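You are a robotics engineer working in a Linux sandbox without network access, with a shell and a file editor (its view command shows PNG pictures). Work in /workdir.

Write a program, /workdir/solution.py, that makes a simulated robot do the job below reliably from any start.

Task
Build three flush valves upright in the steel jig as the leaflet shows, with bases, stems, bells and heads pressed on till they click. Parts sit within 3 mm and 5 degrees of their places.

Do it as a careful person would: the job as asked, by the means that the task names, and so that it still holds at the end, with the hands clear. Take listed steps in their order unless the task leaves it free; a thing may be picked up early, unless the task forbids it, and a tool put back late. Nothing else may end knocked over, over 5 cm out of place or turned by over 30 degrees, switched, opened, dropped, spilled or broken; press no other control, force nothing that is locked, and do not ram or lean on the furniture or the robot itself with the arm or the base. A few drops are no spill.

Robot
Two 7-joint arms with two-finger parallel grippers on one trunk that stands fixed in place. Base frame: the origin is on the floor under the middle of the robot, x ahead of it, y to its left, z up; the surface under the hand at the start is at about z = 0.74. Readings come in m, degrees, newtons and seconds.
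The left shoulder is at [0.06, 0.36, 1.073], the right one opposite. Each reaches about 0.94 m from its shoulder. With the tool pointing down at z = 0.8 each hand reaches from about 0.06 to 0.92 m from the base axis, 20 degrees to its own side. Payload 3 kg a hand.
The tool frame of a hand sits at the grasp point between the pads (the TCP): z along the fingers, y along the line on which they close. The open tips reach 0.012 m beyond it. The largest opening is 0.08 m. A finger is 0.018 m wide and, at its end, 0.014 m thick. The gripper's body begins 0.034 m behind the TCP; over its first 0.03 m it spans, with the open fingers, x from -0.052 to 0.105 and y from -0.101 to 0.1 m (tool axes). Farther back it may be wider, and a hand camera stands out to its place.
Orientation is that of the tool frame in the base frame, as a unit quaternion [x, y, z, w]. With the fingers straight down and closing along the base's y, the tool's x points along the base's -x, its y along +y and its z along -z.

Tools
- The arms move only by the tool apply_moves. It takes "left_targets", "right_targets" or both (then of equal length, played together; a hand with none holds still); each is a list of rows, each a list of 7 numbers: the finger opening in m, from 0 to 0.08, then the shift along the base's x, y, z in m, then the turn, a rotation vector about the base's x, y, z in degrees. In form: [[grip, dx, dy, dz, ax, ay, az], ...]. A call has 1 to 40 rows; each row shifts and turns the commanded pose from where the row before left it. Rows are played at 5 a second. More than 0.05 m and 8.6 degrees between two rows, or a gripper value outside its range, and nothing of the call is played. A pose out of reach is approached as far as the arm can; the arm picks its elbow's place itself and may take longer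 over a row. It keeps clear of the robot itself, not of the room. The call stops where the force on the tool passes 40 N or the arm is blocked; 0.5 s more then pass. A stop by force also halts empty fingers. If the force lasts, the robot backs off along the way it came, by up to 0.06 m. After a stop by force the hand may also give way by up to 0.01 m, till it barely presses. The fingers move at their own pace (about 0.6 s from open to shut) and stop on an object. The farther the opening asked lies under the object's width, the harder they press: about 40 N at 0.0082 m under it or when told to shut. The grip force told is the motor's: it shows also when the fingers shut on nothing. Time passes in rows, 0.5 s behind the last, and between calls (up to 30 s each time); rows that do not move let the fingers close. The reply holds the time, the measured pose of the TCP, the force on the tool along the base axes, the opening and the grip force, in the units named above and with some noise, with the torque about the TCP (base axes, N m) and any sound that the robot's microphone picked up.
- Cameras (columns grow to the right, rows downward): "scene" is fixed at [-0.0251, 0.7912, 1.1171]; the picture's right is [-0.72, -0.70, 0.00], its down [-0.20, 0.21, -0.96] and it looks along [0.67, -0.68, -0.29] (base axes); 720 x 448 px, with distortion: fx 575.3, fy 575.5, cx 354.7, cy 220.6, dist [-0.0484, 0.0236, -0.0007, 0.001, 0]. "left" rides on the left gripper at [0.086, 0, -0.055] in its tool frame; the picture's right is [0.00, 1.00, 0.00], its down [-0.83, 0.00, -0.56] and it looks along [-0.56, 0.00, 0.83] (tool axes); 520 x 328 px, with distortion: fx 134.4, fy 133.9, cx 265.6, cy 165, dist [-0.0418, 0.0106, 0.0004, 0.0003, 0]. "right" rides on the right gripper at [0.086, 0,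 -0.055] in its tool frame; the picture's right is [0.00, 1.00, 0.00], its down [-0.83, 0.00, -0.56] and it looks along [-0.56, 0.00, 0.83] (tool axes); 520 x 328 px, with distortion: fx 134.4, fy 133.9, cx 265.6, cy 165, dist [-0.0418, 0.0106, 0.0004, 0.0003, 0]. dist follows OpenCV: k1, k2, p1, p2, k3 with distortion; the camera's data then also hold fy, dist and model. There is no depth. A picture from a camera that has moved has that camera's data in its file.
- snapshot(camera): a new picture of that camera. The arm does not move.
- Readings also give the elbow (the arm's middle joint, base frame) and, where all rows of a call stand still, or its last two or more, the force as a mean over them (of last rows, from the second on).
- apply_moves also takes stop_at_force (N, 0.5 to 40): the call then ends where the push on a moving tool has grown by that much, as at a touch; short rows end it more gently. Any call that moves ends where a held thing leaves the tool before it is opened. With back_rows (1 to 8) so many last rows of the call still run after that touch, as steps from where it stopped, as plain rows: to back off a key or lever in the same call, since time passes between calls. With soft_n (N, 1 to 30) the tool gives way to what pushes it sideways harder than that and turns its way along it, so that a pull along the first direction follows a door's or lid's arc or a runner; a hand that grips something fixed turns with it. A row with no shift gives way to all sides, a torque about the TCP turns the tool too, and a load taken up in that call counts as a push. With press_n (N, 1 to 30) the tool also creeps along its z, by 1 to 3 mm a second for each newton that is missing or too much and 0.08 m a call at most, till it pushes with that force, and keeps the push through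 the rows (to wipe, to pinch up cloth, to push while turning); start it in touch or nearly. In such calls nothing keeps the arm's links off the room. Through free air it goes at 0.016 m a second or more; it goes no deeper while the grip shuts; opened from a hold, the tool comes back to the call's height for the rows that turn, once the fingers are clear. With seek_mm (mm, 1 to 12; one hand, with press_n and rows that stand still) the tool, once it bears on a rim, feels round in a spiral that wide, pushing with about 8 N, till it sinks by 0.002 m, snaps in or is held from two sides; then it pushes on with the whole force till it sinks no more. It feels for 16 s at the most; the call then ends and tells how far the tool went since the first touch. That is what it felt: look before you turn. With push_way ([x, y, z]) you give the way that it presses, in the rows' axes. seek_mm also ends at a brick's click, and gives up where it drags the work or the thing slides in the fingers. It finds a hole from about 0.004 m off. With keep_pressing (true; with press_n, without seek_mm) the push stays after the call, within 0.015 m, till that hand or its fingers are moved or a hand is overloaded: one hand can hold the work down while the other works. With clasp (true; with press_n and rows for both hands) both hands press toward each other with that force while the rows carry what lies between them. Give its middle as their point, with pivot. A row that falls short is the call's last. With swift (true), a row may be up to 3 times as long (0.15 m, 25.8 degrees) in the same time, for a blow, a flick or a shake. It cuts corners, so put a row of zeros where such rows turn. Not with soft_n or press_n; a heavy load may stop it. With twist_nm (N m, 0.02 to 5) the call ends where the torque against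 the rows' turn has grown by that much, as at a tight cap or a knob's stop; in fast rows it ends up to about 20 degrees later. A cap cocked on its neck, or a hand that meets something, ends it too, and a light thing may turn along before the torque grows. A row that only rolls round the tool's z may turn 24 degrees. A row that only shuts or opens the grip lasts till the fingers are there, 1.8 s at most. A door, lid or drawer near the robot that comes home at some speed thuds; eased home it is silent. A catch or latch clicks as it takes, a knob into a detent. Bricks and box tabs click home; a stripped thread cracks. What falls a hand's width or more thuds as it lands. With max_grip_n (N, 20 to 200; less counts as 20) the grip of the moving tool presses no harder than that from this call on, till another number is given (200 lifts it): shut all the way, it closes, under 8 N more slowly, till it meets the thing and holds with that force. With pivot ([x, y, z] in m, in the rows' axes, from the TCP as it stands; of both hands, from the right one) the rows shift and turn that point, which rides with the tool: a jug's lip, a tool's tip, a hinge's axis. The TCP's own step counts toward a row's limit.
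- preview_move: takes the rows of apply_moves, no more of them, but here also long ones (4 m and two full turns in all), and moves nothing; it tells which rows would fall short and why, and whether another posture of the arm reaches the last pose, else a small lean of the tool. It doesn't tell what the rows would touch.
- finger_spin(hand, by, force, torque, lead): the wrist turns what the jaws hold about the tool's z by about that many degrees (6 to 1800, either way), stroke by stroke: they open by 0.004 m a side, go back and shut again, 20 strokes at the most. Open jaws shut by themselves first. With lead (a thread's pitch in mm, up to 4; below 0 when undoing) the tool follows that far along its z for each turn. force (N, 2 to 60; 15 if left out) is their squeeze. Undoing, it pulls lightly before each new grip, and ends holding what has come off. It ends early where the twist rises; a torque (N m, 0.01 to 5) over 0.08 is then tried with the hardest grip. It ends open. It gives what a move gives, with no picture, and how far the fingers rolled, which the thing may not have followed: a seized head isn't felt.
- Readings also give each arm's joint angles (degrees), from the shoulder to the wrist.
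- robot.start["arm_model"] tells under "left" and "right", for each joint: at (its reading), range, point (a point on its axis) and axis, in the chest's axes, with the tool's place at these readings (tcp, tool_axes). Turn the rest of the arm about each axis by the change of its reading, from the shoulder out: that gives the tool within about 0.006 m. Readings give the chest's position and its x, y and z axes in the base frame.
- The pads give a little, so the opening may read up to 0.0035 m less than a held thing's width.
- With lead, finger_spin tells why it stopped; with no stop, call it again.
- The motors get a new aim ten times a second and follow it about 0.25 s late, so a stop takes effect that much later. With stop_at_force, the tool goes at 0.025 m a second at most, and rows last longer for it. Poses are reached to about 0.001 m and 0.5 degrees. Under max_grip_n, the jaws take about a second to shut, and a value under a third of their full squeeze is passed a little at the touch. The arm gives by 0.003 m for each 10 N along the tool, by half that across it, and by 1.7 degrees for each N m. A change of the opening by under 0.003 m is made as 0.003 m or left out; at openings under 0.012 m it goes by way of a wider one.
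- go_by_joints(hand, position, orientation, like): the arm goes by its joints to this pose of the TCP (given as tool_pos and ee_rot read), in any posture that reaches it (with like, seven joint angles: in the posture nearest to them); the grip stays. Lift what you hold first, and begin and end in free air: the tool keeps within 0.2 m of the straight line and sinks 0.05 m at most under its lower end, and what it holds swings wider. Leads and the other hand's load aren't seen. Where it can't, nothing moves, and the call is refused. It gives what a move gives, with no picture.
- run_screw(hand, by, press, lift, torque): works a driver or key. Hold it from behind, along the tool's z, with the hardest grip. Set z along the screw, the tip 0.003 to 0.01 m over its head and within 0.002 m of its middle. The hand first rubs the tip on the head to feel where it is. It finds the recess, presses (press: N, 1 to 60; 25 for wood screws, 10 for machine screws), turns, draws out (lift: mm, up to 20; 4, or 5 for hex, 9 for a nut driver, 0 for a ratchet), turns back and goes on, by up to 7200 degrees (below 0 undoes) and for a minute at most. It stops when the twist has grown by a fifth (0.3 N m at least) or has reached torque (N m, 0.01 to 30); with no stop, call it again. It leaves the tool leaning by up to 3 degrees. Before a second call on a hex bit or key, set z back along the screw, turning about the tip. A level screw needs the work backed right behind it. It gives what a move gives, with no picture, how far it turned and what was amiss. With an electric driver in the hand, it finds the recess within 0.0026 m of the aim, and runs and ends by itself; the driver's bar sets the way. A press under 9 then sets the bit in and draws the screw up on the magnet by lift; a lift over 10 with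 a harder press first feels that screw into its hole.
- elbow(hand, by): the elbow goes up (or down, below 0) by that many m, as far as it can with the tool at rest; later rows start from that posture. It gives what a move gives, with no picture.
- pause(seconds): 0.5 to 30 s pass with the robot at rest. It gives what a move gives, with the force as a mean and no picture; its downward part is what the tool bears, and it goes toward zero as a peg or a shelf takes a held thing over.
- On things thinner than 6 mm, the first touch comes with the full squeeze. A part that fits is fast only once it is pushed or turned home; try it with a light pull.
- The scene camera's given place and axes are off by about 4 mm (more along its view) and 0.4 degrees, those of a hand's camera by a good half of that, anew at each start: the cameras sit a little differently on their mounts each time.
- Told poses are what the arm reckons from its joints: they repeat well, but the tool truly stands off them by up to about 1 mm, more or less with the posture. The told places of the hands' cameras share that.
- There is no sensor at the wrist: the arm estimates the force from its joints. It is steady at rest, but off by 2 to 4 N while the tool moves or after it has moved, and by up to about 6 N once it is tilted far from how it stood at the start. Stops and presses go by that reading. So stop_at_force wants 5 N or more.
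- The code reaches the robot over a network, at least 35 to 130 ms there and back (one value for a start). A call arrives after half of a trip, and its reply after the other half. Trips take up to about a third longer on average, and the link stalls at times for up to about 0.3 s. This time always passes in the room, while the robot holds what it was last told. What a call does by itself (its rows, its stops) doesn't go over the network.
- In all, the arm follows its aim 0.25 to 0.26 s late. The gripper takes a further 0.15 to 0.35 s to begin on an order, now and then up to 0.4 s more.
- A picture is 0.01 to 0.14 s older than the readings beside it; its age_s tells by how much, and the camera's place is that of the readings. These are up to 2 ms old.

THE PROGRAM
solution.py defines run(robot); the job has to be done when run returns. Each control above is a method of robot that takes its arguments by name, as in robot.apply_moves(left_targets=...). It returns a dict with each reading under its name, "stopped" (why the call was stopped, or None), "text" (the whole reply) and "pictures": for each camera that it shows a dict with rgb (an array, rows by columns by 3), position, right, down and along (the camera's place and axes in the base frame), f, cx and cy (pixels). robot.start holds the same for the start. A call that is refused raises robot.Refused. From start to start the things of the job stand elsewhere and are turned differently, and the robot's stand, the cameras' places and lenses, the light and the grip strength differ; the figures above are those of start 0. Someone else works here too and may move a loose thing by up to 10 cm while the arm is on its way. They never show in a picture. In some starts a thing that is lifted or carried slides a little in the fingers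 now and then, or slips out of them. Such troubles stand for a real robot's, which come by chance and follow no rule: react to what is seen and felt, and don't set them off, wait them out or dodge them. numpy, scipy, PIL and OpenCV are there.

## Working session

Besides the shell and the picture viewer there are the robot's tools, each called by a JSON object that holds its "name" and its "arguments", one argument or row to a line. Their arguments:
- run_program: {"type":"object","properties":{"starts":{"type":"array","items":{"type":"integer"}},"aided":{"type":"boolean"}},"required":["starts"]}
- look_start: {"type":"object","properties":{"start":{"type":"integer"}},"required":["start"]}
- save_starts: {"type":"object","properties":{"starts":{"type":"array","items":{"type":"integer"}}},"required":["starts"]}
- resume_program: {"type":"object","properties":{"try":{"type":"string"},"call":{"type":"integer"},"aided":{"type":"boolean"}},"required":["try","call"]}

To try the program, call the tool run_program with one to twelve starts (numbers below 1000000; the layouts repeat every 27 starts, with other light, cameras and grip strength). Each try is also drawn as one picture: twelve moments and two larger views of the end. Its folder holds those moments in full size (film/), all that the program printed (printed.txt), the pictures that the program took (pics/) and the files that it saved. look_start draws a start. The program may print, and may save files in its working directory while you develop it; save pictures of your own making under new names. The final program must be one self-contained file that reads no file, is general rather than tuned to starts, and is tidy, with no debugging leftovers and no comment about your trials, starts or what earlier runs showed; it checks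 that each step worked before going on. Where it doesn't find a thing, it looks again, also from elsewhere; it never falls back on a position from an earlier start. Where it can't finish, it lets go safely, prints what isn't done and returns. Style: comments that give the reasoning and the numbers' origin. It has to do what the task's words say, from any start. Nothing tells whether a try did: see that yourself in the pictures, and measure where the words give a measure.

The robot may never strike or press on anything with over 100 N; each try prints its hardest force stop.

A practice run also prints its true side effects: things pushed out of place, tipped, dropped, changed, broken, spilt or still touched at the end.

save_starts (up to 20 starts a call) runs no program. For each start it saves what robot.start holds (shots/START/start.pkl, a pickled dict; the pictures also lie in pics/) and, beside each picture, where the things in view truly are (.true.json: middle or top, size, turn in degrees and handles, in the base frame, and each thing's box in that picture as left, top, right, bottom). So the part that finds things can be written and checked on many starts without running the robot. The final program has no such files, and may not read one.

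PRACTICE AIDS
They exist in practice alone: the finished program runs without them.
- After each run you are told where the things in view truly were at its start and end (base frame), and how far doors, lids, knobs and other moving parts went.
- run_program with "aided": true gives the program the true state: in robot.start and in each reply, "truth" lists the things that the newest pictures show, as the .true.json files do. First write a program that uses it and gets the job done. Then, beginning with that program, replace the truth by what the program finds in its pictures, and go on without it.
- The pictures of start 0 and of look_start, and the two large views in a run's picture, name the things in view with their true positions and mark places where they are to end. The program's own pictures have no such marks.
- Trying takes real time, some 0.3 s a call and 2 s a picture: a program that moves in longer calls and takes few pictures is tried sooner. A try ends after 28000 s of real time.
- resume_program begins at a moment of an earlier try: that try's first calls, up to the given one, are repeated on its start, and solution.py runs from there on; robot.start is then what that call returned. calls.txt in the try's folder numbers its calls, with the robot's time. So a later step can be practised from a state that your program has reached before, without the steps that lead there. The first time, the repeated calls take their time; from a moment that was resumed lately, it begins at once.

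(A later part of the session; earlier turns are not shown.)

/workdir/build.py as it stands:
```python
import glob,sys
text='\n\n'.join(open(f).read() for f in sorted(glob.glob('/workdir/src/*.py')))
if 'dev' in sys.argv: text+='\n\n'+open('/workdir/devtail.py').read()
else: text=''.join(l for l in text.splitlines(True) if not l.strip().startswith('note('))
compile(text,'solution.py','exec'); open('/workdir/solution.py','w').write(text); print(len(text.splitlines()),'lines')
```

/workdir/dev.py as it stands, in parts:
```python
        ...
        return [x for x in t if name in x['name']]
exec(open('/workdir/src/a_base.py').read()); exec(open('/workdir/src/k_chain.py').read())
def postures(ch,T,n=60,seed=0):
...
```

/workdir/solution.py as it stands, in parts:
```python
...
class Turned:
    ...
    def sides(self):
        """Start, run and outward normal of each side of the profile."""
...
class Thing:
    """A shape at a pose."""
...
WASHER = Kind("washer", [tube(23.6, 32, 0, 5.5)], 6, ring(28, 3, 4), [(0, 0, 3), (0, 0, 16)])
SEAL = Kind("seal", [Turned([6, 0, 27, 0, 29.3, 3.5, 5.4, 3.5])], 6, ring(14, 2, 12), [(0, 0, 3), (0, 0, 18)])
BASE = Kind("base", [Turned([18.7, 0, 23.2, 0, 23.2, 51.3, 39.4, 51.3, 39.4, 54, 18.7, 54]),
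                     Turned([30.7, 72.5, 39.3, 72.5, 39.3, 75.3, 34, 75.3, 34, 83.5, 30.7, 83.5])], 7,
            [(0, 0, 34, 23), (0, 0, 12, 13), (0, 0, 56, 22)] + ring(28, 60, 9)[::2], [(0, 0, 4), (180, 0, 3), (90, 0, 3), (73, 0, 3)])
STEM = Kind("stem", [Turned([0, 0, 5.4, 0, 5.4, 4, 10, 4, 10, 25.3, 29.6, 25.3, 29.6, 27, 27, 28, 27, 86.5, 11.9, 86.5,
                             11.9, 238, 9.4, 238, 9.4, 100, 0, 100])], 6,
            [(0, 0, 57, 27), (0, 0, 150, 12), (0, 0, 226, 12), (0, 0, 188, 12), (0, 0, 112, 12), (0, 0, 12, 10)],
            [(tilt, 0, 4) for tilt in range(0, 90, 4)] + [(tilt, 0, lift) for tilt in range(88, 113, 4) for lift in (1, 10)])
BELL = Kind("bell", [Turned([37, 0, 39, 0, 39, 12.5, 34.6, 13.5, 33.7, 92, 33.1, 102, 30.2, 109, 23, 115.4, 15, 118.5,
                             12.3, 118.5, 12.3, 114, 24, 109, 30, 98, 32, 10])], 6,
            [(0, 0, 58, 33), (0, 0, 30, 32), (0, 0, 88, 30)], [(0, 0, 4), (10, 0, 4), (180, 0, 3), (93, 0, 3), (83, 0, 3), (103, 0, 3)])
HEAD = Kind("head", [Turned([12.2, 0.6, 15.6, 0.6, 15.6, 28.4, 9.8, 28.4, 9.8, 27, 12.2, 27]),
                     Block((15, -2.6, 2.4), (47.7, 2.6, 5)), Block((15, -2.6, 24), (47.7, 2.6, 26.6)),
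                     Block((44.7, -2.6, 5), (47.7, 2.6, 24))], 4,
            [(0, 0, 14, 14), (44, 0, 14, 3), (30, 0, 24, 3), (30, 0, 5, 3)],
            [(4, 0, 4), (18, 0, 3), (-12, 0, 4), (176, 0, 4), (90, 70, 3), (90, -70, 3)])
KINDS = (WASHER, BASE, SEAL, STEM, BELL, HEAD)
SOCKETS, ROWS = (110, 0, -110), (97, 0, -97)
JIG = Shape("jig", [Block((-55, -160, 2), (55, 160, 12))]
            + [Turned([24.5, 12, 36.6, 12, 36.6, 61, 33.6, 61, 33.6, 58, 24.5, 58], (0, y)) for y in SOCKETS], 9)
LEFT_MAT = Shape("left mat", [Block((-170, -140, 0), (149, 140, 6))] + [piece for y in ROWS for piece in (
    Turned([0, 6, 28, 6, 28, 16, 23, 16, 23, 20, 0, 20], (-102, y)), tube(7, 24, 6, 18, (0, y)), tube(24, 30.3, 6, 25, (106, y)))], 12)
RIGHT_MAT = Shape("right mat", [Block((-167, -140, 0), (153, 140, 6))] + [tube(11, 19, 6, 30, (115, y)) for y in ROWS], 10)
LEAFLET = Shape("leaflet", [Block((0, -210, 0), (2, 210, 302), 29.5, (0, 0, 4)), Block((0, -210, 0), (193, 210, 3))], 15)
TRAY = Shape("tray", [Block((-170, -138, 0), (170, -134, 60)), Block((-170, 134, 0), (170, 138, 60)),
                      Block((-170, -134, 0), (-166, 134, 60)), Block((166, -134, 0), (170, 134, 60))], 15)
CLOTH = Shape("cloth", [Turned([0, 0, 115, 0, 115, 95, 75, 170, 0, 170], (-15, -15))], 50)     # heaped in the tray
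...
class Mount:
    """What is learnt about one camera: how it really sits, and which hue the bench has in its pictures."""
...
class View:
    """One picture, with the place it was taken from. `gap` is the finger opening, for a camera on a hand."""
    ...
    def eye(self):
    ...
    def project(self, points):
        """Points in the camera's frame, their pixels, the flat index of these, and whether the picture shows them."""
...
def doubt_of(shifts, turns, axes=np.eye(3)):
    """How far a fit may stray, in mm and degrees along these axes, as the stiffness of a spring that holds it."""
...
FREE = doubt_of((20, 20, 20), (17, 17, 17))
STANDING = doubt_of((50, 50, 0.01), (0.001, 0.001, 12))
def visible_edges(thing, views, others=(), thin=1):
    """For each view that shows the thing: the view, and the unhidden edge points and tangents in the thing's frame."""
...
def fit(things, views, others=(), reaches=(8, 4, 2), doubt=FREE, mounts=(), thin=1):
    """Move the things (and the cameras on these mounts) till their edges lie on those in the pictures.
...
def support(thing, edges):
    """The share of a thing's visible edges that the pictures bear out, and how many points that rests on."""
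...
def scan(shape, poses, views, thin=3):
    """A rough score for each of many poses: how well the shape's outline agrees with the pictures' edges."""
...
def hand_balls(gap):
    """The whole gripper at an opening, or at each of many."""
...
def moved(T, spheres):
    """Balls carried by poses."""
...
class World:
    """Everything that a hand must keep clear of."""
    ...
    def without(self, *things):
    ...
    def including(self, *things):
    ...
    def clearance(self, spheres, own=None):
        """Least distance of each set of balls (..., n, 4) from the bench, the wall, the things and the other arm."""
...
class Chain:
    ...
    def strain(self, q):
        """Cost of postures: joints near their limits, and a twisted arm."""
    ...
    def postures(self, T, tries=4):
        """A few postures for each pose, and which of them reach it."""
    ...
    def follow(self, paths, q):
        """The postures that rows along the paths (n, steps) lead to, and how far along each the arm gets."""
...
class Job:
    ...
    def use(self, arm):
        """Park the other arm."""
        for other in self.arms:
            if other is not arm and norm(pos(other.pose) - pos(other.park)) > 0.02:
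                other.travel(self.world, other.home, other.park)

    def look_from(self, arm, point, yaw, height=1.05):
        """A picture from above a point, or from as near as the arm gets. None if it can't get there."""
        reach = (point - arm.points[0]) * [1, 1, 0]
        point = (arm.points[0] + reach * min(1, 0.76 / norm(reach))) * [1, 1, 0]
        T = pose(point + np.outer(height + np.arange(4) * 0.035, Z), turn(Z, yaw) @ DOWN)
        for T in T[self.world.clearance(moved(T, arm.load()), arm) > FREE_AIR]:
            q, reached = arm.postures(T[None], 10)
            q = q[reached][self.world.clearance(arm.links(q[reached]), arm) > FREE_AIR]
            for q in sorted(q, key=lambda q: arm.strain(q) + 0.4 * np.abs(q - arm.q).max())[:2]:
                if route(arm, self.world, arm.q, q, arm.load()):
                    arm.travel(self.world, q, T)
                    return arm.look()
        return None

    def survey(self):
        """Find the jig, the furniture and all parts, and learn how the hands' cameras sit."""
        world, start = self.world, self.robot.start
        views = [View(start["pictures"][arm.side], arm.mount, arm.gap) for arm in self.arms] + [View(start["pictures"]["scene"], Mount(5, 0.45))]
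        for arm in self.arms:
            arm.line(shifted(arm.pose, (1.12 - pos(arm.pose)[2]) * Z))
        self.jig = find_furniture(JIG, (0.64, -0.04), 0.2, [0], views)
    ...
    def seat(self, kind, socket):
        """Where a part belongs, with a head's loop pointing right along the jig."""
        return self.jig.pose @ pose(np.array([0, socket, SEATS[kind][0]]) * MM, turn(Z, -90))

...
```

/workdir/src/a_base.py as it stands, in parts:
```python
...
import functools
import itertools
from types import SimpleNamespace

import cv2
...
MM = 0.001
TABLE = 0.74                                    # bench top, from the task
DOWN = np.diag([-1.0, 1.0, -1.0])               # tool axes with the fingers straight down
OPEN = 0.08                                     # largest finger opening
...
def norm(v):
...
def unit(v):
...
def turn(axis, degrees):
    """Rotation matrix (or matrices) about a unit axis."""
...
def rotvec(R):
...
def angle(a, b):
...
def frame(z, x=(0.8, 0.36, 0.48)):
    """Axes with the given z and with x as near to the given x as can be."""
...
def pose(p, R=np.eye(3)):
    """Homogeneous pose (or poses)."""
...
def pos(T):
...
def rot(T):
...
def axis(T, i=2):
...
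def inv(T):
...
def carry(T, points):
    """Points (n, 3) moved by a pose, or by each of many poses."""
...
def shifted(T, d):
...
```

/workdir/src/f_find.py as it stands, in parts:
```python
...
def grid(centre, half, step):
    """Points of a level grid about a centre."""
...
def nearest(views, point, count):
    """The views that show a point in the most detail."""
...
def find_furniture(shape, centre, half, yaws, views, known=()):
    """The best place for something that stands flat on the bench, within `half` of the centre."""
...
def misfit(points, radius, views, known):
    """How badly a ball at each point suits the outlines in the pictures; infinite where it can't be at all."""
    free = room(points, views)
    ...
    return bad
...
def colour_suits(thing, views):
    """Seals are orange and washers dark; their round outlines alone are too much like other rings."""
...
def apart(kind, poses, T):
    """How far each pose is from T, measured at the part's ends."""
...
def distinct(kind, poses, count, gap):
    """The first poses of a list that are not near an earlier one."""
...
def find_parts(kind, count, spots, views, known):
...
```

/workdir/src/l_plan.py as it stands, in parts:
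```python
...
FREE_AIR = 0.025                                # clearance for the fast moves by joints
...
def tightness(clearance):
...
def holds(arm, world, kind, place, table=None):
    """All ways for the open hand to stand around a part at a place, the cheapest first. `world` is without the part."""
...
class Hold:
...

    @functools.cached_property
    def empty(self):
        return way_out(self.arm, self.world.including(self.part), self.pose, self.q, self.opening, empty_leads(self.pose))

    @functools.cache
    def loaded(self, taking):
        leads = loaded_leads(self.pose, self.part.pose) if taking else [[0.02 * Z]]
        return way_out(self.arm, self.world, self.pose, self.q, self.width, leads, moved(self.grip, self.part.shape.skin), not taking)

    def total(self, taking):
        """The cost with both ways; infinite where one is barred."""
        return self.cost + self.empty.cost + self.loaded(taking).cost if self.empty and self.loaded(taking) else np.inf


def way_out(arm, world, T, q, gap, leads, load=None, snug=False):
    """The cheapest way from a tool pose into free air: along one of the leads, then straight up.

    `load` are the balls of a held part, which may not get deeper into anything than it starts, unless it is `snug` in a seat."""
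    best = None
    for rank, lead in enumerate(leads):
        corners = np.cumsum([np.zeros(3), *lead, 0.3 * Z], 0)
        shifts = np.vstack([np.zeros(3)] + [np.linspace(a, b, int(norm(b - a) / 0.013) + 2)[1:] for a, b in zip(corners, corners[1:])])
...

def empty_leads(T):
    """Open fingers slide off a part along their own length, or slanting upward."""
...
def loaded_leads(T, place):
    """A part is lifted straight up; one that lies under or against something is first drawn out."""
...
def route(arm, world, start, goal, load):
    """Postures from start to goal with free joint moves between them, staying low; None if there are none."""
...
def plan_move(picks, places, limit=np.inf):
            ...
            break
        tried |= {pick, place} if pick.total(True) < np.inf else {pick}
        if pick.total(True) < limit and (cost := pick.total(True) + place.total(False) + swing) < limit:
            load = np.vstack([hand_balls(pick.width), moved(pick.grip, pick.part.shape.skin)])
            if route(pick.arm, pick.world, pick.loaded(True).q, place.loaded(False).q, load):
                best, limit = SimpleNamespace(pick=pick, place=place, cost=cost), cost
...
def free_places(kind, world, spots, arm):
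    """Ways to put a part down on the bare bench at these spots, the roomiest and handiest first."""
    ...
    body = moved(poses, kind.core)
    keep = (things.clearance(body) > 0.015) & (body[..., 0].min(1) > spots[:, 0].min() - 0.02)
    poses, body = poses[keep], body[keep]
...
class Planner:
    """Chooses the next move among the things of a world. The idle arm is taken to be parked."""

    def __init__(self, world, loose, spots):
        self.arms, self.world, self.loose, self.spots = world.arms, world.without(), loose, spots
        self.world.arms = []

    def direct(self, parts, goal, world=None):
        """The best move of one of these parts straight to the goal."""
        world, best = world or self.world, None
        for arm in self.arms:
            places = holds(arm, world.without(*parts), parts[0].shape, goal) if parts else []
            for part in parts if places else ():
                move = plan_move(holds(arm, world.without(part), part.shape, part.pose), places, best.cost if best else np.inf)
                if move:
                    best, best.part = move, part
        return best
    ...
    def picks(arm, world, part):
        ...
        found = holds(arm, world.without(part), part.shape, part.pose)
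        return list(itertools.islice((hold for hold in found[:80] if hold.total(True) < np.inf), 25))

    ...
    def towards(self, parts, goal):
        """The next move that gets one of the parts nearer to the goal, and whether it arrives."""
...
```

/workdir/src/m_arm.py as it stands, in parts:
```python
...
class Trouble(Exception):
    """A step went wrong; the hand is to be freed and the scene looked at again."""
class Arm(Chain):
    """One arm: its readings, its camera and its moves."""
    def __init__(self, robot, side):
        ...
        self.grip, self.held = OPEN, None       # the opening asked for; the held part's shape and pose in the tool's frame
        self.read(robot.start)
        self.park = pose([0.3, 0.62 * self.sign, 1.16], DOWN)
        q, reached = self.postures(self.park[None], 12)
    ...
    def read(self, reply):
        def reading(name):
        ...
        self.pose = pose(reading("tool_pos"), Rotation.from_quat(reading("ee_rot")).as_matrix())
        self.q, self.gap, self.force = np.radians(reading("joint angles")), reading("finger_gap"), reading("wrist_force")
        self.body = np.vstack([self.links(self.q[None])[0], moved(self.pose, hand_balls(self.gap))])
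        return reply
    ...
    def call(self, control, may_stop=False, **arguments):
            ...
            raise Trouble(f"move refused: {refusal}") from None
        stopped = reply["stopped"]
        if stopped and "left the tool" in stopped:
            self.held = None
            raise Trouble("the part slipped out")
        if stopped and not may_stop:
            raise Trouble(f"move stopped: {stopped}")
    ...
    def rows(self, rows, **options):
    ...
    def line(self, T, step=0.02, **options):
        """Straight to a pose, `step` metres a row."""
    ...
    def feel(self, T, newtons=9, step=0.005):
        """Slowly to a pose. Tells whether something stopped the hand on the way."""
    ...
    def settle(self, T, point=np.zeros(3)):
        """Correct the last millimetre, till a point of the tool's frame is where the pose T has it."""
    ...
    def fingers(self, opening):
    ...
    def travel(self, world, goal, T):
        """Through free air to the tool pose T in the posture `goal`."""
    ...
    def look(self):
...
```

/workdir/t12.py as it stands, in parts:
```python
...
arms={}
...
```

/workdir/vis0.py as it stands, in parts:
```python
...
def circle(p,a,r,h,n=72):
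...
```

```bash
cd /workdir; python - <<'E'
s=open('src/l_plan.py').read()
s=s.replace('''    @functools.cache
    def loaded(self, taking):
        leads = loaded_leads(self.pose, self.part.pose) if taking else [[0.02 * Z]]
        return way_out(self.arm, self.world, self.pose, self.q, self.width, leads, moved(self.grip, self.part.shape.skin), not taking)

    def total(self, taking):
        """The cost with both ways; infinite where one is barred."""
        return self.cost + self.empty.cost + self.loaded(taking).cost if self.empty and self.loaded(taking) else np.inf
''','''    @functools.cached_property
    def lifting(self):
        return way_out(self.arm, self.world, self.pose, self.q, self.width, loaded_leads(self.pose, self.part.pose), self.load)

    @functools.cached_property
    def lowering(self):
        return way_out(self.arm, self.world, self.pose, self.q, self.width, [[0.02 * Z]], self.load, snug=True)

    @property
    def load(self):
        return moved(self.grip, self.part.shape.skin)

    @property
    def to_take(self):
        """The cost with the ways in and out; infinite where one is barred."""
        return self.cost + self.empty.cost + self.lifting.cost if self.empty and self.lifting else np.inf

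    @property
    def to_put(self):
        return self.cost + self.empty.cost + self.lowering.cost if self.empty and self.lowering else np.inf
''')
s=s.replace("pick.total(True)","pick.to_take").replace("hold.total(True)","hold.to_take").replace("place.total(False)","place.to_put")
s=s.replace('''            load = np.vstack([hand_balls(pick.width), moved(pick.grip, pick.part.shape.skin)])
            if route(pick.arm, pick.world, pick.loaded(True).q, place.loaded(False).q, load):''','''            if route(pick.arm, pick.world, pick.lifting.q, place.lowering.q, np.vstack([hand_balls(pick.width), pick.load])):''')
s=s.replace('''        return way_out(self.arm, self.world.including(self.part), self.pose, self.q, self.opening, empty_leads(self.pose))''',
'''        """The open hand comes and goes above the part's top, so that it clears the part even if that has been moved."""
        top = min(TABLE + 0.15, (moved(self.part.pose, self.part.shape.skin) @ [0, 0, 1, 1]).max() + 0.03)
        return way_out(self.arm, self.world.including(self.part), self.pose, self.q, self.opening, empty_leads(self.pose), over=top)''')
a=s.index("def way_out("); b=s.index("def empty_leads(")
s=s[:a]+'''def way_out(arm, world, T, q, gap, leads, load=None, snug=False, over=TABLE):
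    """The cheapest way from a tool pose into free air: along one of the leads, then straight up, if possible to `over`.

    `load` are the balls of a held part, which may not get deeper into anything than it starts, unless it is `snug` in a seat."""
    best, lowest = None, (moved(T, hand_balls(gap)) @ [0, 0, 1, -1]).min()
    for rank, lead in enumerate(leads):
        corners = np.cumsum([np.zeros(3), *lead, 0.3 * Z], 0)
        shifts = np.vstack([np.zeros(3)] + [np.linspace(a, b, int(norm(b - a) / 0.013) + 2)[1:] for a, b in zip(corners, corners[1:])])
        path = shifted(T, shifts)
        hand = world.clearance(moved(path, hand_balls(gap)), arm)
        part = hand if load is None else world.clearance(moved(path, load), arm)
        sound = (hand > min(hand[0], MM) - 0.7 * MM) & (snug | (part > min(part[0], 0) - 2.5 * MM))
        past_lead = np.arange(len(path)) >= np.argmin(norm(shifts - corners[-2]))
        free = np.where(np.logical_and.accumulate(sound) & past_lead, np.minimum(hand, part), -1)
        low = 0.02 * np.maximum(over - lowest - shifts[:, 2], 0)
        count = 1 + np.argmax(np.minimum(free, FREE_AIR + 3 * MM) - low)
        if free[count - 1] < 0.012:
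            continue
        track, reached = (a[0] for a in arm.follow(path[None, :count], q[None]))
        links = world.clearance(arm.links(track), arm)
        free = np.where(reached & np.logical_and.accumulate(links > 0.005), np.minimum(free[:count], links), -1)
        end = np.argmax(np.minimum(free, FREE_AIR) - low[:count])
        if free[end] < 0.012:
            continue
        cost = 0.4 * rank + 0.5 * tightness(hand[min(3, end):end + 1].min()) + tightness(free[end] / 2) + arm.strain(track[:end + 1]).max() - arm.strain(q)
        if best is None or cost < best.cost:
            turning = [shifted(T, c) for c in corners[1:-1] if norm(c - shifts[end]) > 1e-6]
            best = SimpleNamespace(poses=turning + [path[end]], q=track[end], cost=cost)
        if best.cost < 0.4 * (rank + 1):
            break
    return best


'''+s[b:]
s=s.replace('''    keep = (things.clearance(body) > 0.015) & (body[..., 0].min(1) > spots[:, 0].min() - 0.02)''',
'''    within = (body[..., :2] > spots[:, :2].min(0) - 0.01) & (body[..., :2] < spots[:, :2].max(0) + 0.01)
    keep = (things.clearance(body) > 0.015) & within.all((1, 2))''')
s=s.replace('''    def __init__(self, world, loose, spots):
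        self.arms, self.world, self.loose, self.spots = world.arms, world.without(), loose, spots
        self.world.arms = []
''','''    def __init__(self, world, loose, spots):
        self.arms, self.world, self.loose, self.spots = world.arms, world.without(), loose, spots
        self.world.arms = []

    def place_held(self, arm, goals):
        """A hold at the first of the goals that the arm can reach with the part as it now sits in the fingers."""
        table = SimpleNamespace(pose=inv(arm.held.pose)[None], width=[arm.gap], cost=np.zeros(1), opening=np.array([arm.held.opening]))
        for goal in goals:
            for hold in sorted(holds(arm, self.world, arm.held.shape, goal, table)[:8], key=lambda hold: hold.to_put):
                if hold.to_put < np.inf and route(arm, self.world, arm.q, hold.lowering.q, arm.load()):
                    return hold
        return None
''')
open('src/l_plan.py','w').write(s)

s=open('src/m_arm.py').read()
s=s.replace('''        self.q, self.gap, self.force = np.radians(reading("joint angles")), reading("finger_gap"), reading("wrist_force")
''','''        self.q, self.force = np.radians(reading("joint angles")), reading("wrist_force")
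        self.gap, self.squeeze = float(reading("finger_gap")), float(reading("finger_force"))
''')
s=s.replace('''        self.read(robot.start)
''','''        self.clicks = 0
        self.read(robot.start)
''')
s=s.replace('''        stopped = reply["stopped"]
        if stopped and "left the tool" in stopped:
            self.held = None
            raise Trouble("the part slipped out")
''','''        self.clicks += bool(re.search(r"heard:.*(snap|click)", reply["text"]))
        stopped = reply["stopped"]
        if self.held and (self.squeeze < 1.5 or self.gap < self.held.width - 0.006):
            name, self.held = self.held.shape.name, None
            raise Trouble(f"the {name} slipped out of the fingers")
''')
open('src/m_arm.py','w').write(s)
s=open('src/a_base.py').read()
s=s.replace("import itertools\n","import itertools\nimport re\n")
open('src/a_base.py','w').write(s)
E
cat > src/n_scene.py <<'E'
# ---------------------------------------------------------------- knowing the bench

# For each kind, in mm: the height of its foot above the bench when home; how far above that it is let go, since the
# fingers reach no deeper; where on the way down it first meets its seat; where its push fit begins; and the squeeze.
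Seat = namedtuple("Seat", "height drop entry fit squeeze")
SEATS = {kind: Seat(*np.array(numbers) * MM) for kind, numbers in {
    WASHER: (58, 7, 7, 0, 3), BASE: (15.5, 0, 50, 5, 20), SEAL: (70, 35, 35, 0, 3),
    STEM: (69, 0, 6, 6, 20), BELL: (91, 0, 218, 12, 20), HEAD: (279.5, 0, 29, 19, 20)}.items()}

# Survey poses: x and y from the jig, yaw of the hand. Differing yaws let the fit tell a camera's own error from the scene.
SURVEY = {"right": [(-0.2, -0.35, 0), (0, -0.55, 0), (0.15, -0.52, 90), (0.22, -0.33, 90), (0.22, -0.33, 170), (-0.05, -0.3, 60),
                    (0.02, -0.32, 0), (0.2, -0.42, 0), (0.15, -0.25, -60), (-0.1, -0.15, -90), (0.02, -0.1, 0)],
          "left": [(-0.08, 0.34, 0), (0.1, 0.34, 0), (0.05, 0.25, -90), (0.05, 0.2, 30), (-0.05, 0.05, 0)]}
FURNITURE = {"right": [(RIGHT_MAT, (-0.018, -0.32)), (LEAFLET, (0.165, 0)), (TRAY, (0.222, -0.66))], "left": [(LEFT_MAT, (-0.016, 0.32))]}
SEARCH = [(x, y, 0) for x in (-0.05, 0.25) for y in (0, -0.3, 0.3, -0.6, 0.6)]      # from the jig; they cover the bench


class Bench:
    """Where everything is, and the looking that keeps this true."""

    def __init__(self, robot):
        self.robot, self.world = robot, World()
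        self.arms = self.world.arms = [Arm(robot, "left"), Arm(robot, "right")]
        self.loose, self.built, self.refuted, self.lost = [], {}, [], set()

    def add(self, part):
        self.loose.append(part)
        self.world.things.append(part)

    def remove(self, part):
        self.loose.remove(part)
        self.world.things.remove(part)

    def lacking(self):
        """How many parts of each kind are unaccounted for, the large kinds first."""
        known = [thing.shape for thing in self.world.things + [arm.held for arm in self.arms if arm.held]]
        return {kind: 3 - known.count(kind) for kind in (BELL, STEM, BASE, SEAL, WASHER, HEAD) if known.count(kind) < 3}

    def seat(self, kind, socket):
        """Where a part belongs, with a head's loop pointing right along the jig."""
        return self.jig.pose @ pose([0, socket * MM, SEATS[kind].height], turn(Z, -90))

    def open_sockets(self, kind):
        """The sockets that are ready for a part of this kind, those farthest from its mat first."""
        earlier = KINDS[:KINDS.index(kind)]
        order = SOCKETS if kind in (STEM, BELL, HEAD) else SOCKETS[::-1]
        return [s for s in order if (kind, s) not in self.built and all((other, s) in self.built for other in earlier)]

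    def spots(self, centre, half, step=0.007, margin=0):
        """Grid points on the bench, which reaches from 0.24 m before the jig to the wall, and 0.8 m to its sides."""
        spots = grid(centre, half, step)
        x, y, _ = (spots - pos(self.jig.pose)).T
        return spots[(x > margin - 0.24) & (x < 0.46 - margin) & (np.abs(y) < 0.8 - margin)]

    def planner(self):
        return Planner(self.world, self.loose, self.spots(pos(self.jig.pose), (0.45, 0.8), 0.04, 0.07))

    def use(self, arm):
        """Park the other arm."""
        for other in self.arms:
            if other is not arm and norm(pos(other.pose) - pos(other.park)) > 0.02:
                other.travel(self.world, other.home, other.park)

    def look_from(self, arm, point, yaw, height=1.05):
        """A picture from above a point, or from as near as the arm gets. None if it can't get there."""
        reach = (point - arm.points[0]) * [1, 1, 0]
        point = (arm.points[0] + reach * min(1, 0.76 / norm(reach))) * [1, 1, 0]
        T = pose(point + np.outer(height + np.arange(4) * 0.035, Z), turn(Z, yaw) @ DOWN)
        for T in T[self.world.clearance(moved(T, arm.load()), arm) > FREE_AIR]:
            q, reached = arm.postures(T[None], 10)
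            q = q[reached][self.world.clearance(arm.links(q[reached]), arm) > FREE_AIR]
            for q in sorted(q, key=lambda q: arm.strain(q) + 0.4 * np.abs(q - arm.q).max())[:2]:
                if route(arm, self.world, arm.q, q, arm.load()):
                    arm.travel(self.world, q, T)
                    return arm.look()
        return None

    def survey(self):
        """Find the jig, the furniture and all parts, and learn how the hands' cameras sit."""
        world, start = self.world, self.robot.start
        views = [View(start["pictures"][arm.side], arm.mount, arm.gap) for arm in self.arms] + [View(start["pictures"]["scene"], Mount(5, 0.45))]
        for arm in self.arms:
            arm.line(shifted(arm.pose, (1.12 - pos(arm.pose)[2]) * Z))
        self.jig = find_furniture(JIG, (0.64, -0.04), 0.2, [0], views)
        middle, taken = pos(self.jig.pose), []
        world.things.append(self.jig)
        world.wall = middle[0] + 0.46
        for arm in self.arms:
            world.floor = 1.01                  # nothing is known yet: stay above the leaflet and a standing stem
            self.use(arm)
            views = [view for x, y, yaw in SURVEY[arm.side] if (view := self.look_from(arm, middle + [x, y, 0], yaw))]
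            world.floor = TABLE
            fit([self.jig], views, (), (6, 4, 3), STANDING, [arm.mount])
            for shape, at in FURNITURE[arm.side]:
                world.things.append(find_furniture(shape, middle[:2] + at, 0.05, [-4, 0, 4], nearest(views, middle + [*at, 0], 5), world.things))
            spots = self.spots(middle + [0.1, 0.35 * arm.sign, 0], 0.45)
            for kind in (BASE, SEAL, WASHER) if arm.side == "left" else (BELL, STEM, HEAD):
                for part in find_parts(kind, 3, spots, views, world.things):
                    self.add(part)
            taken += views
        world.things.append(Thing(CLOTH, next(t.pose for t in world.things if t.shape is TRAY)))
        for arm in self.arms[::-1]:
            self.use(arm)
            taken += [view for yaw in (-90, 10, 60) if (view := self.look_from(arm, middle + [0, 0.02 * arm.sign, 0], yaw * arm.sign, 0.91))]
        fit([self.jig] + self.loose, taken, world.things, (4, 3, 2, 2), [STANDING] + [FREE] * len(self.loose), [arm.mount for arm in self.arms], 2)

    def look_around(self, point):
        """Pictures of a point from all sides, by the nearer arm."""
        arm = min(self.arms, key=lambda arm: norm(arm.points[0] - point))
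        self.use(arm)
        return [view for yaw in (170, 100, 45, 0, -45, -100) if (view := self.look_from(arm, point - 0.08 * turn(Z, yaw) @ X, yaw))]

    def perches(self, kind):
        """Rough poses of a part that was let go over an open socket."""
        tilts = np.array([np.eye(3)] + [turn(way, 12) for way in (X, -X, Y, -Y)])
        spins = turn(Z, np.arange(0, 1 if kind.round else 360, 15))
        heights = np.outer(np.arange(0, SEATS[kind].drop + SEATS[kind].fit + 0.004, 0.004), Z)
        local = pose(heights[:, None, None], tilts[:, None] @ spins).reshape(-1, 4, 4)
        return [self.seat(kind, socket) @ local for socket in self.open_sockets(kind)]

    def review(self, point, least=0.42):
        """Look around a point: check the loose parts there, and find those that are lacking."""
        views = self.look_around(point)
        if len(views) < 2:
            return
        for part in [part for part in self.loose if norm((part.middle - point)[:2]) < 0.22]:
            probe = Thing(part.shape, part.pose)
            fit([probe], views, self.world.without(part).things, (4, 3, 2))
            note("check", part, probe, views)
            if probe.seen > 50 and (probe.support < 0.33 or apart(part.shape, probe.pose, part.pose) > 0.008 or not colour_suits(probe, views)):
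                self.remove(part)
        for kind, count in self.lacking().items():
            found = find_parts(kind, count, self.spots(point, 0.25), views, self.world.things)
            for poses in self.perches(kind):
                found += [part for part in find_perched(kind, poses, views, self.world.things) if norm((part.middle - point)[:2]) < 0.25]
            for part in sorted(found, key=lambda part: -part.support)[:count]:
                note("found", part, views)
                if part.support > least and sum(kind is ghost.shape and apart(kind, part.pose, ghost.pose) < 0.008 for ghost in self.refuted) < 2:
                    self.add(part)

    def search(self, point):
        """Review the bench, outward from a point, till nothing is lacking; the second round is less choosy."""
        self.review(point)
        places = sorted(pos(self.jig.pose) + SEARCH, key=lambda place: norm((place - point)[:2]))
        for least, place in itertools.product((0.42, 0.33), places):
            if not self.lacking().keys() - self.lost:
                return
            self.review(place, least)
        self.lost |= self.lacking().keys()
E
cat >> src/f_find.py <<'E'


def find_perched(kind, poses, views, known):
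    """The part, if it is near one of these poses in a seat."""
    tries = [Thing(kind, T) for T in distinct(kind, poses[np.argsort(-scan(kind, poses, views))], 4, 0.005)]
    for thing in tries:
        fit([thing], views, known, (5, 4, 3, 2))
    return sorted((thing for thing in tries if colour_suits(thing, views)), key=lambda thing: -thing.support)[:1]


def find_in_hand(held, tool, view, known):
    """The pose of a held part. It may have slid or turned in the plane of the pads."""
    kind, steps = held.shape, np.arange(-24, 25, 3.0)
    slides = np.array([(x, 0, z) for x in steps for z in steps]) * MM
    poses = (tool @ pose(slides[:, None], turn(Y, steps)) @ held.pose).reshape(-1, 4, 4)
    tries = [Thing(kind, T) for T in [tool @ held.pose, *distinct(kind, poses[np.argsort(-scan(kind, poses, [view]))], 4, 0.005)]]
    for thing in tries:
        fit([thing], [view], known, (5, 4, 3, 2, 2), doubt_of((4, 0.7, 4), (1, 4, 1), rot(tool)))
    note("tries", tries)
    return max(tries, key=lambda thing: thing.support + 0.06 * (thing is tries[0]))
E
cat > src/p_job.py <<'E'
# ---------------------------------------------------------------- the job

UNDER = {SEAL: BASE, STEM: BASE, BELL: STEM, HEAD: STEM}        # what a part goes into or onto, if not the jig
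RETRIES = np.array([0 * X, 0 * X, X, -X, Y, -Y]) * 2.5 * MM     # sideways offsets for a part that won't go in


class Job:
    """Takes the parts to their seats, checks each step, and recovers from what goes wrong."""

    def __init__(self, robot):
        self.bench = Bench(robot)
        self.world, self.arm = self.bench.world, self.bench.arms[0]

    # ------------------------------------------------------------ taking

    def grip(self, part, hold):
        """Come to a part, looking at it on the way, and close on it. Returns how far it lay from where it was expected."""
        arm = self.arm = hold.arm
        self.bench.use(arm)
        arm.fingers(hold.opening)
        arm.travel(self.world, hold.empty.q, hold.empty.poses[-1])
        planned, views, stops = part.pose, [], hold.empty.poses[::-1]
        for T in stops + [shifted(hold.pose, 0.04 * unit(pos(stops[-1]) - pos(hold.pose)))]:
            if views:
                arm.line(part.pose @ inv(planned) @ T, 0.012)
            views.append(arm.look())
            part.pose = planned
            fit([part], views, self.world.things, (6, 4, 3, 2), doubt_of((8, 8, 1), (1, 1, 8)))
            latest, count = support(part, visible_edges(part, views[-1:], self.world.things))
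            note("seen", self, part, views, planned, latest, count)
            if count > 25 and (latest < 0.3 or apart(part.shape, part.pose, planned) > 0.008 or not colour_suits(part, views[-1:])):
                self.refute(part, "is not where it was")
        T = part.pose @ inv(planned) @ hold.pose
        touched = arm.feel(T, 7)
        if norm(pos(arm.pose) - pos(T)) > 0.004:
            touched = arm.feel(T, 10)
        if norm(pos(arm.pose) - pos(T)) > 0.004:
            raise Trouble(f"the fingers met something on the way to the {part.shape.name}")
        if not touched:
            arm.settle(T)
        arm.fingers(hold.width - SEATS[part.shape].squeeze)
        arm.rows(np.zeros((2, 6)))
        note("grip", arm, part, T)
        if abs(arm.gap - hold.width + MM) > 0.004 or arm.squeeze < 2:
            arm.fingers(hold.opening)
            self.refute(part, "did not come between the fingers")
        self.bench.remove(part)
        arm.held = SimpleNamespace(shape=part.shape, pose=inv(arm.pose) @ part.pose, width=arm.gap, opening=hold.opening)
        return pos(arm.pose) - pos(hold.pose)

    def refute(self, part, reason):
        self.bench.remove(part)
        self.bench.refuted.append(part)
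        raise Trouble(f"the {part.shape.name} {reason}")

    def take(self, part, hold):
        shift = self.grip(part, hold)
        for T in hold.lifting.poses:
            self.arm.line(shifted(T, shift), 0.012)

    def measure(self):
        """See how the part sits in the fingers. Returns the picture."""
        arm = self.arm
        view = arm.look()
        part = find_in_hand(arm.held, arm.pose, view, self.world.things)
        note("held", arm, part, [view])
        arm.held.pose = inv(arm.pose) @ part.pose
        return view

    # ------------------------------------------------------------ putting

    def bring(self, place):
        """Carry the part to above its place; if it has slid in the fingers, by a way that suits that."""
        arm, arrived = self.arm, False
        for _ in range(4):
            view = self.measure()
            if apart(arm.held.shape, arm.held.pose, place.grip) > 0.006:
                place, arrived = self.bench.planner().place_held(arm, [place.part.pose]), False
                if place is None:
                    break
            if arrived:
                return view
            arm.travel(self.world, place.lowering.q, place.lowering.poses[-1])
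            arrived = True
        raise Trouble(f"the {arm.held.shape.name} has slid too far in the fingers")

    def aim(self, goal):
        """The tool pose that brings the held part to the goal; a round part keeps its spin."""
        held = self.arm.held
        if held.shape.round:
            goal = pose(pos(goal), frame(axis(goal), axis(self.arm.pose @ held.pose, 0)))
        return goal @ inv(held.pose)

    def height_over(self, goal):
        return pos(self.arm.pose @ self.arm.held.pose)[2] - pos(goal)[2]

    def sight(self, socket, view):
        """The held part's seat as this picture shows it, so that the arm's and the camera's errors cancel."""
        held = Thing(self.arm.held.shape, self.arm.pose @ self.arm.held.pose)
        under = self.bench.built.get((UNDER.get(held.shape), socket), self.bench.jig)
        seen = Thing(under.shape, under.pose)
        fit([seen], [view], self.world.without(under).things + [held], (3, 2, 2), doubt_of((1.2, 1.2, 0.1), (0.01, 0.01, 0.01)))
        note("sight", seen, under, held, view)
        return shifted(self.bench.seat(held.shape, socket), (seen.middle - under.middle) * (seen.support > 0.3))

    def descend(self, goal, enough):
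        """Down by feel till the part is within `enough` of the goal's height, or blocked. Tells which."""
        arm = self.arm
        for _ in range(6):
            before = self.height_over(goal)
            arm.feel(shifted(arm.pose, -(before + 0.003) * Z), 8, 0.005 if before > 0.04 else 0.002)
            note("touch", arm, goal)
            if self.height_over(goal) < enough:
                return True
            if self.height_over(goal) > before - MM:
                break
        return False

    def press(self, seat):
        """Push on till the force passes 33 N: the fits take up to 25 N, and the arm gives by up to 0.8 mm a newton."""
        arm, rest = self.arm, self.arm.force
        arm.line(shifted(arm.pose, -(self.height_over(seat) + 0.028) * Z), 0.0012, stop_at_force=33, may_stop=True)
        note("press", arm, seat)
        for _ in range(4):
            push = (arm.force - rest)[2]
            if push > 4:
                arm.rows([[0, 0, push * 0.4 * MM, 0, 0, 0]])

    def insert(self, socket, height):
        """From `height` above the seat, put the part in and press it till it clicks. Tells whether it went home."""
        arm, kind = self.arm, self.arm.held.shape
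        spec, seat, clicks = SEATS[kind], self.bench.seat(kind, socket), arm.clicks
        for offset in RETRIES:
            arm.line(shifted(self.aim(seat), height * Z), 0.01)
            seat = self.sight(socket, self.measure())
            above = shifted(self.aim(seat), offset + height * Z)
            if angle(axis(above), axis(arm.pose)) > 0.4 or norm(pos(above) - pos(arm.pose)) > 0.002:
                arm.line(above, 0.005)
            arm.settle(above, pos(arm.held.pose))
            note("above", arm, seat)
            if self.descend(seat, spec.drop + spec.fit + 0.002):
                if not spec.fit:
                    return True
                self.press(seat)
                if arm.clicks > clicks and self.height_over(seat) < 0.006:
                    return True
            height = self.height_over(seat) + 0.008
            arm.line(shifted(arm.pose, 0.008 * Z), 0.003)
        return False

    def withdraw(self, *things, over=TABLE):
        """Back the hand out into free air, past these things too."""
        arm = self.arm
        load = moved(arm.held.pose, arm.held.shape.skin) if arm.held else None
        leads = [[0.02 * Z], [0.03 * unit(Z - axis(arm.pose))]] if arm.held else empty_leads(arm.pose)
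        way = way_out(arm, self.world.including(*things), arm.pose, arm.q, arm.gap, leads, load, True, over)
        if way is None:
            arm.feel(shifted(arm.pose, 0.06 * unit(Z - axis(arm.pose) * (not arm.held))), 15)
        for T in way.poses if way else ():
            arm.line(T, 0.012)

    def let_go(self, goal):
        """Open the fingers, back out, and see where the part stands."""
        arm, held = self.arm, self.arm.held
        part, arm.held = Thing(held.shape, goal), None
        arm.fingers(held.opening)
        self.withdraw(part)
        view = arm.look()
        fit([part], [view], self.world.things, (4, 3, 2), doubt_of((3, 3, 1), (2, 2, 8)))
        note("placed", arm, part, [view], goal)
        if part.seen > 25 and (part.support < 0.3 or not colour_suits(part, [view])):
            raise Trouble(f"the {part.shape.name} is not where it was put")
        return part

    def set_down(self, place):
        """Put the held part on the bench."""
        self.bring(place)
        T = self.aim(place.part.pose)
        self.arm.line(shifted(T, self.height_over(place.part.pose) * Z))
        self.arm.line(shifted(T, 0.012 * Z), 0.01)
        self.descend(place.part.pose, 0.004)
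        self.bench.add(self.let_go(self.arm.pose @ self.arm.held.pose))

    def fix(self, socket, height):
        """Seat the held part, let go, and check that it stands as it should."""
        kind = self.arm.held.shape
        seat = self.bench.seat(kind, socket)
        if not self.insert(socket, height):
            raise Trouble(f"the {kind.name} does not go home")
        part = self.let_go(seat)
        if norm(part.middle - Thing(kind, seat).middle) > 0.004 or angle(axis(part.pose), Z) > 5:
            raise Trouble(f"the {kind.name} does not stand right")
        self.bench.built[kind, socket] = Thing(kind, seat)
        self.world.things.append(self.bench.built[kind, socket])

    # ------------------------------------------------------------ the order of work

    def advance(self, kind):
        """Make one move towards seating a part of this kind. False if there is none to make."""
        bench, spec = self.bench, SEATS[kind]
        parts = [part for part in bench.loose if part.shape is kind]
        for socket in bench.open_sockets(kind) if parts else ():
            move, arrives = bench.planner().towards(parts, shifted(bench.seat(kind, socket), spec.drop * Z))
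            note("plan", move, arrives)
            if move:
                self.take(move.part, move.pick)
                if arrives:
                    self.bring(move.place)
                    seat = bench.seat(kind, socket)
                    self.arm.line(shifted(self.aim(seat), self.height_over(seat) * Z))
                    self.fix(socket, spec.entry + 0.005)
                else:
                    self.set_down(move.place)
                return True
        return False

    def recover(self):
        """Free the hand and look at the place again."""
        arm, point = self.arm, pos(self.arm.pose)
        if arm.held:
            self.withdraw()
            self.measure()
            planner = self.bench.planner()
            place = planner.place_held(arm, free_places(arm.held.shape, planner.world, planner.spots, arm))
            if place is None:
                raise Trouble(f"no place to put the {arm.held.shape.name} down")
            self.set_down(place)
        else:
            arm.fingers(min(arm.grip + 0.012, OPEN))
        self.withdraw(over=0.98)
        self.bench.search(point)

    def build(self):
        """The leaflet's steps in their order: three washers, three bases, three seals, three stems, three bells, three heads."""
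        shaken, troubles = False, 0
        for kind in KINDS:
            while troubles < 20:
                try:
                    if shaken:
                        self.recover()
                        shaken = False
                    if self.bench.lacking().keys() - self.bench.lost:
                        self.bench.search(pos(self.bench.jig.pose))
                    if not self.advance(kind):
                        break
                except Trouble as trouble:
                    print(f"Starting the step again: {trouble}.")
                    note("trouble", self, trouble)
                    shaken, troubles = True, troubles + 1


def run(robot):
    job = Job(robot)
    job.bench.survey()
    note("survey", job.bench)
    job.build()
    job.bench.use(None)
    undone = [f"{kind.name} {i + 1}" for kind in KINDS for i, socket in enumerate(SOCKETS) if (kind, socket) not in job.bench.built]
    print("Not done, counted from the left: " + ", ".join(undone) if undone else "All three valves are built.")
E
sed -i 's/^import re$/import re\nfrom collections import namedtuple/' src/a_base.py
cat > devtail.py <<'E'
import time, pickle
np.set_printoptions(precision=1,suppress=True,linewidth=220)
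DEV=SimpleNamespace(t0=time.time(),n=0,truth=[],clock=0,log=open('log.txt','w'),calls=0,reply={},tries='')
_run=run
def run(robot):
    def wrap(name):
        f=getattr(robot,name)
        def g(**k):
            DEV.calls+=1
            try: r=f(**k)
            except robot.Refused as e: DEV.calls-=1; note('REFUSED',name,str(e)[:200]); raise
            t=r.get('truth')
            if t: DEV.truth=t['things'] if isinstance(t,dict) else t
            if name!='snapshot':
                DEV.reply=r; DEV.clock=r.get('clock',0); h=[x for x in r['text'].split('\n') if 'heard' in x]
                if h: note('HEARD',h[0][6:])
                if r['stopped'] and 'changed by as much' not in r['stopped']: note('STOPPED',name,r['stopped'][:200])
            return r
        setattr(robot,name,g)
    for n in('snapshot','apply_moves','go_by_joints'): wrap(n)
    DEV.robot=robot
    try: _run(robot)
    except Exception:
        import traceback; print(traceback.format_exc()[-700:]); note('CRASH',traceback.format_exc())
def terr(t):
    c=[x for x in DEV.truth if t.shape.name in x['name']]
    if not c: return ''
    x=min(c,key=lambda x:norm(t.middle-x['centre'])); return 'err%s/%d'%((t.middle-x['centre'])*1e3,x['tilt']) if norm(t.middle-x['centre'])<.1 else ''
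def draw(view,things,k=1.5):
    im=cv2.resize(view.rgb[:,:,::-1],None,fx=k,fy=k,interpolation=cv2.INTER_CUBIC)
    for t in things:
        for v,p,tg in visible_edges(t,[view],things):
            P=carry(t.pose,p);o,s,*_=view.measure(P,tg@rot(t.pose).T,2*MM)
            for u,oo,ss in zip(view.project(P)[1],o,s):
                cv2.circle(im,tuple(np.round(((u+.5)*k-.5)*16).astype(int)),12,(0,255,0) if abs(oo)<1 and ss>1.2 else (0,0,255),-1,cv2.LINE_AA,4)
    return im
def save(tag,view,things):
    DEV.n+=1; cv2.imwrite('d%03d_%s.jpg'%(DEV.n,tag),draw(view,things)); return '#%d'%DEV.n
def delta(A,B,R=np.eye(3)): return np.r_[(pos(A)-pos(B))@R*1e3,np.degrees(rotvec(rot(A)@rot(B).T))@R]
def gd(h):
    T=inv(h.grip); return '%s h%d p%d%s'%(h.arm.side,T[2,3]*1e3,-np.sign(T[2,0]+1e-9)*angle(-Z,axis(T)),'E'*int(abs(T[2,1])>.5))
def sup(t): return 'sup %.2f/%d'%(t.support,t.seen)
def note(tag,*a):
    if tag=='survey':
        b=a[0]; out=[(t.shape.name,round(float(t.support),2)) for t in b.loose if t.support<.5],len(b.loose),'jig',pos(b.jig.pose)[:2]*1e3
    elif tag=='plan':
        p,arr=a
        out=('none',) if p is None else ('-----',p.part.shape.name,gd(p.pick),'cost %.1f'%p.cost,'' if arr else 'ASIDE to %s'%(p.place.part.middle[:2]*1e3),p.part.middle*1e3,'call %d real %d s'%(DEV.calls,time.time()-DEV.t0))
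    elif tag=='seen':
        job,part,views,planned,latest,count=a
        nb=[(o.shape.name,)+support(o,visible_edges(o,views[-1:],job.world.things)) for o in job.bench.loose if o is not part and norm(o.middle-part.middle)<.22]
        out=save(tag,views[-1],[part]),part.shape.name,'sup %.2f %.2f/%d'%(part.support,latest,count),delta(part.pose,planned),terr(part),*['NB %s %.2f/%d'%x for x in nb if x[1]<.25 and x[2]>30]
    elif tag=='grip':
        arm,part,T=a; out='gap %.1f'%(arm.gap*1e3),arm.squeeze,delta(arm.pose,T),arm.force
    elif tag=='tries':
        t=a[0]; DEV.tries=' '.join('%.2f@%d'%(x.support,apart(x.shape,x.pose,t[0].pose)*1e3) for x in t if x is t[0] or x.support>t[0].support-.03 and apart(x.shape,x.pose,t[0].pose)>.002); return
    elif tag=='held':
        arm,part,views=a; out=save(tag,views[-1],[part]),part.shape.name,sup(part),delta(inv(arm.pose)@part.pose,arm.held.pose),terr(part),DEV.tries,'gap %.1f'%(arm.gap*1e3)
    elif tag=='sight':
        seen,under,held,view=a; out=sup(seen),(seen.middle-under.middle)[:2]*1e3,terr(seen)
    elif tag in('above','touch','press'):
        arm,seat=a; P=arm.pose@arm.held.pose; out=arm.held.shape.name,(pos(P)-pos(seat))*1e3,'F',arm.force,'STOP' if DEV.reply['stopped'] else ''
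    elif tag=='placed':
        arm,part,views,seat=a; out=save(tag,views[-1],[part]),part.shape.name,sup(part),delta(part.pose,seat),terr(part)
    elif tag=='check':
        part,probe,views=a; out=part.shape.name,sup(probe),'moved %.1f'%(apart(part.shape,part.pose,probe.pose)*1e3),terr(probe)
    elif tag=='found':
        part,views=a; v=nearest(views,part.middle,1) or views; out=save(tag,v[0],[part]),part.shape.name,sup(part),part.middle*1e3,'tilt %d'%angle(axis(part.pose),Z),terr(part)
    elif tag=='trouble':
        job,t=a; out='TROUBLE',t,'call',DEV.calls,pos(job.arm.pose)*1e3
    else: out=a
    print('%d'%DEV.clock,tag,*out,file=DEV.log,flush=True)
E
python build.py dev; python -m pyflakes solution.py 2>/dev/null | head; export OMP_NUM_THREADS=1 OPENBLAS_NUM_THREADS=1; python t12.py 23
```

```text
1716 lines
== 23 | washer r0.7(h13,0) l1.0(h13,0) l0.5(h13,0) 0s | base l4.1(h86,-78) l0.7(h86,0) l0.3(h86,0) 0s | seal l2.2(h9,24) l0.7(h10,0) l0.4(h10,0) 0s | stem r1.1(h120,59) [stem r3.7(h118,105) ->[-0.13 -0.58]] r1.2(h120,59) [bell r0.3(h94,0) ->[-0.13  0.04]] [bell r0.3(h94,0) ->[-0.13 -0.68]] r3.9(h103,75) 15s | bell l1.1(h76,-75) r1.9(h75,-89) r1.0(h76,-75) 1s | head l1.0(h17,0) r0.9(h17,0) r0.6(h17,0) 0s 
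```

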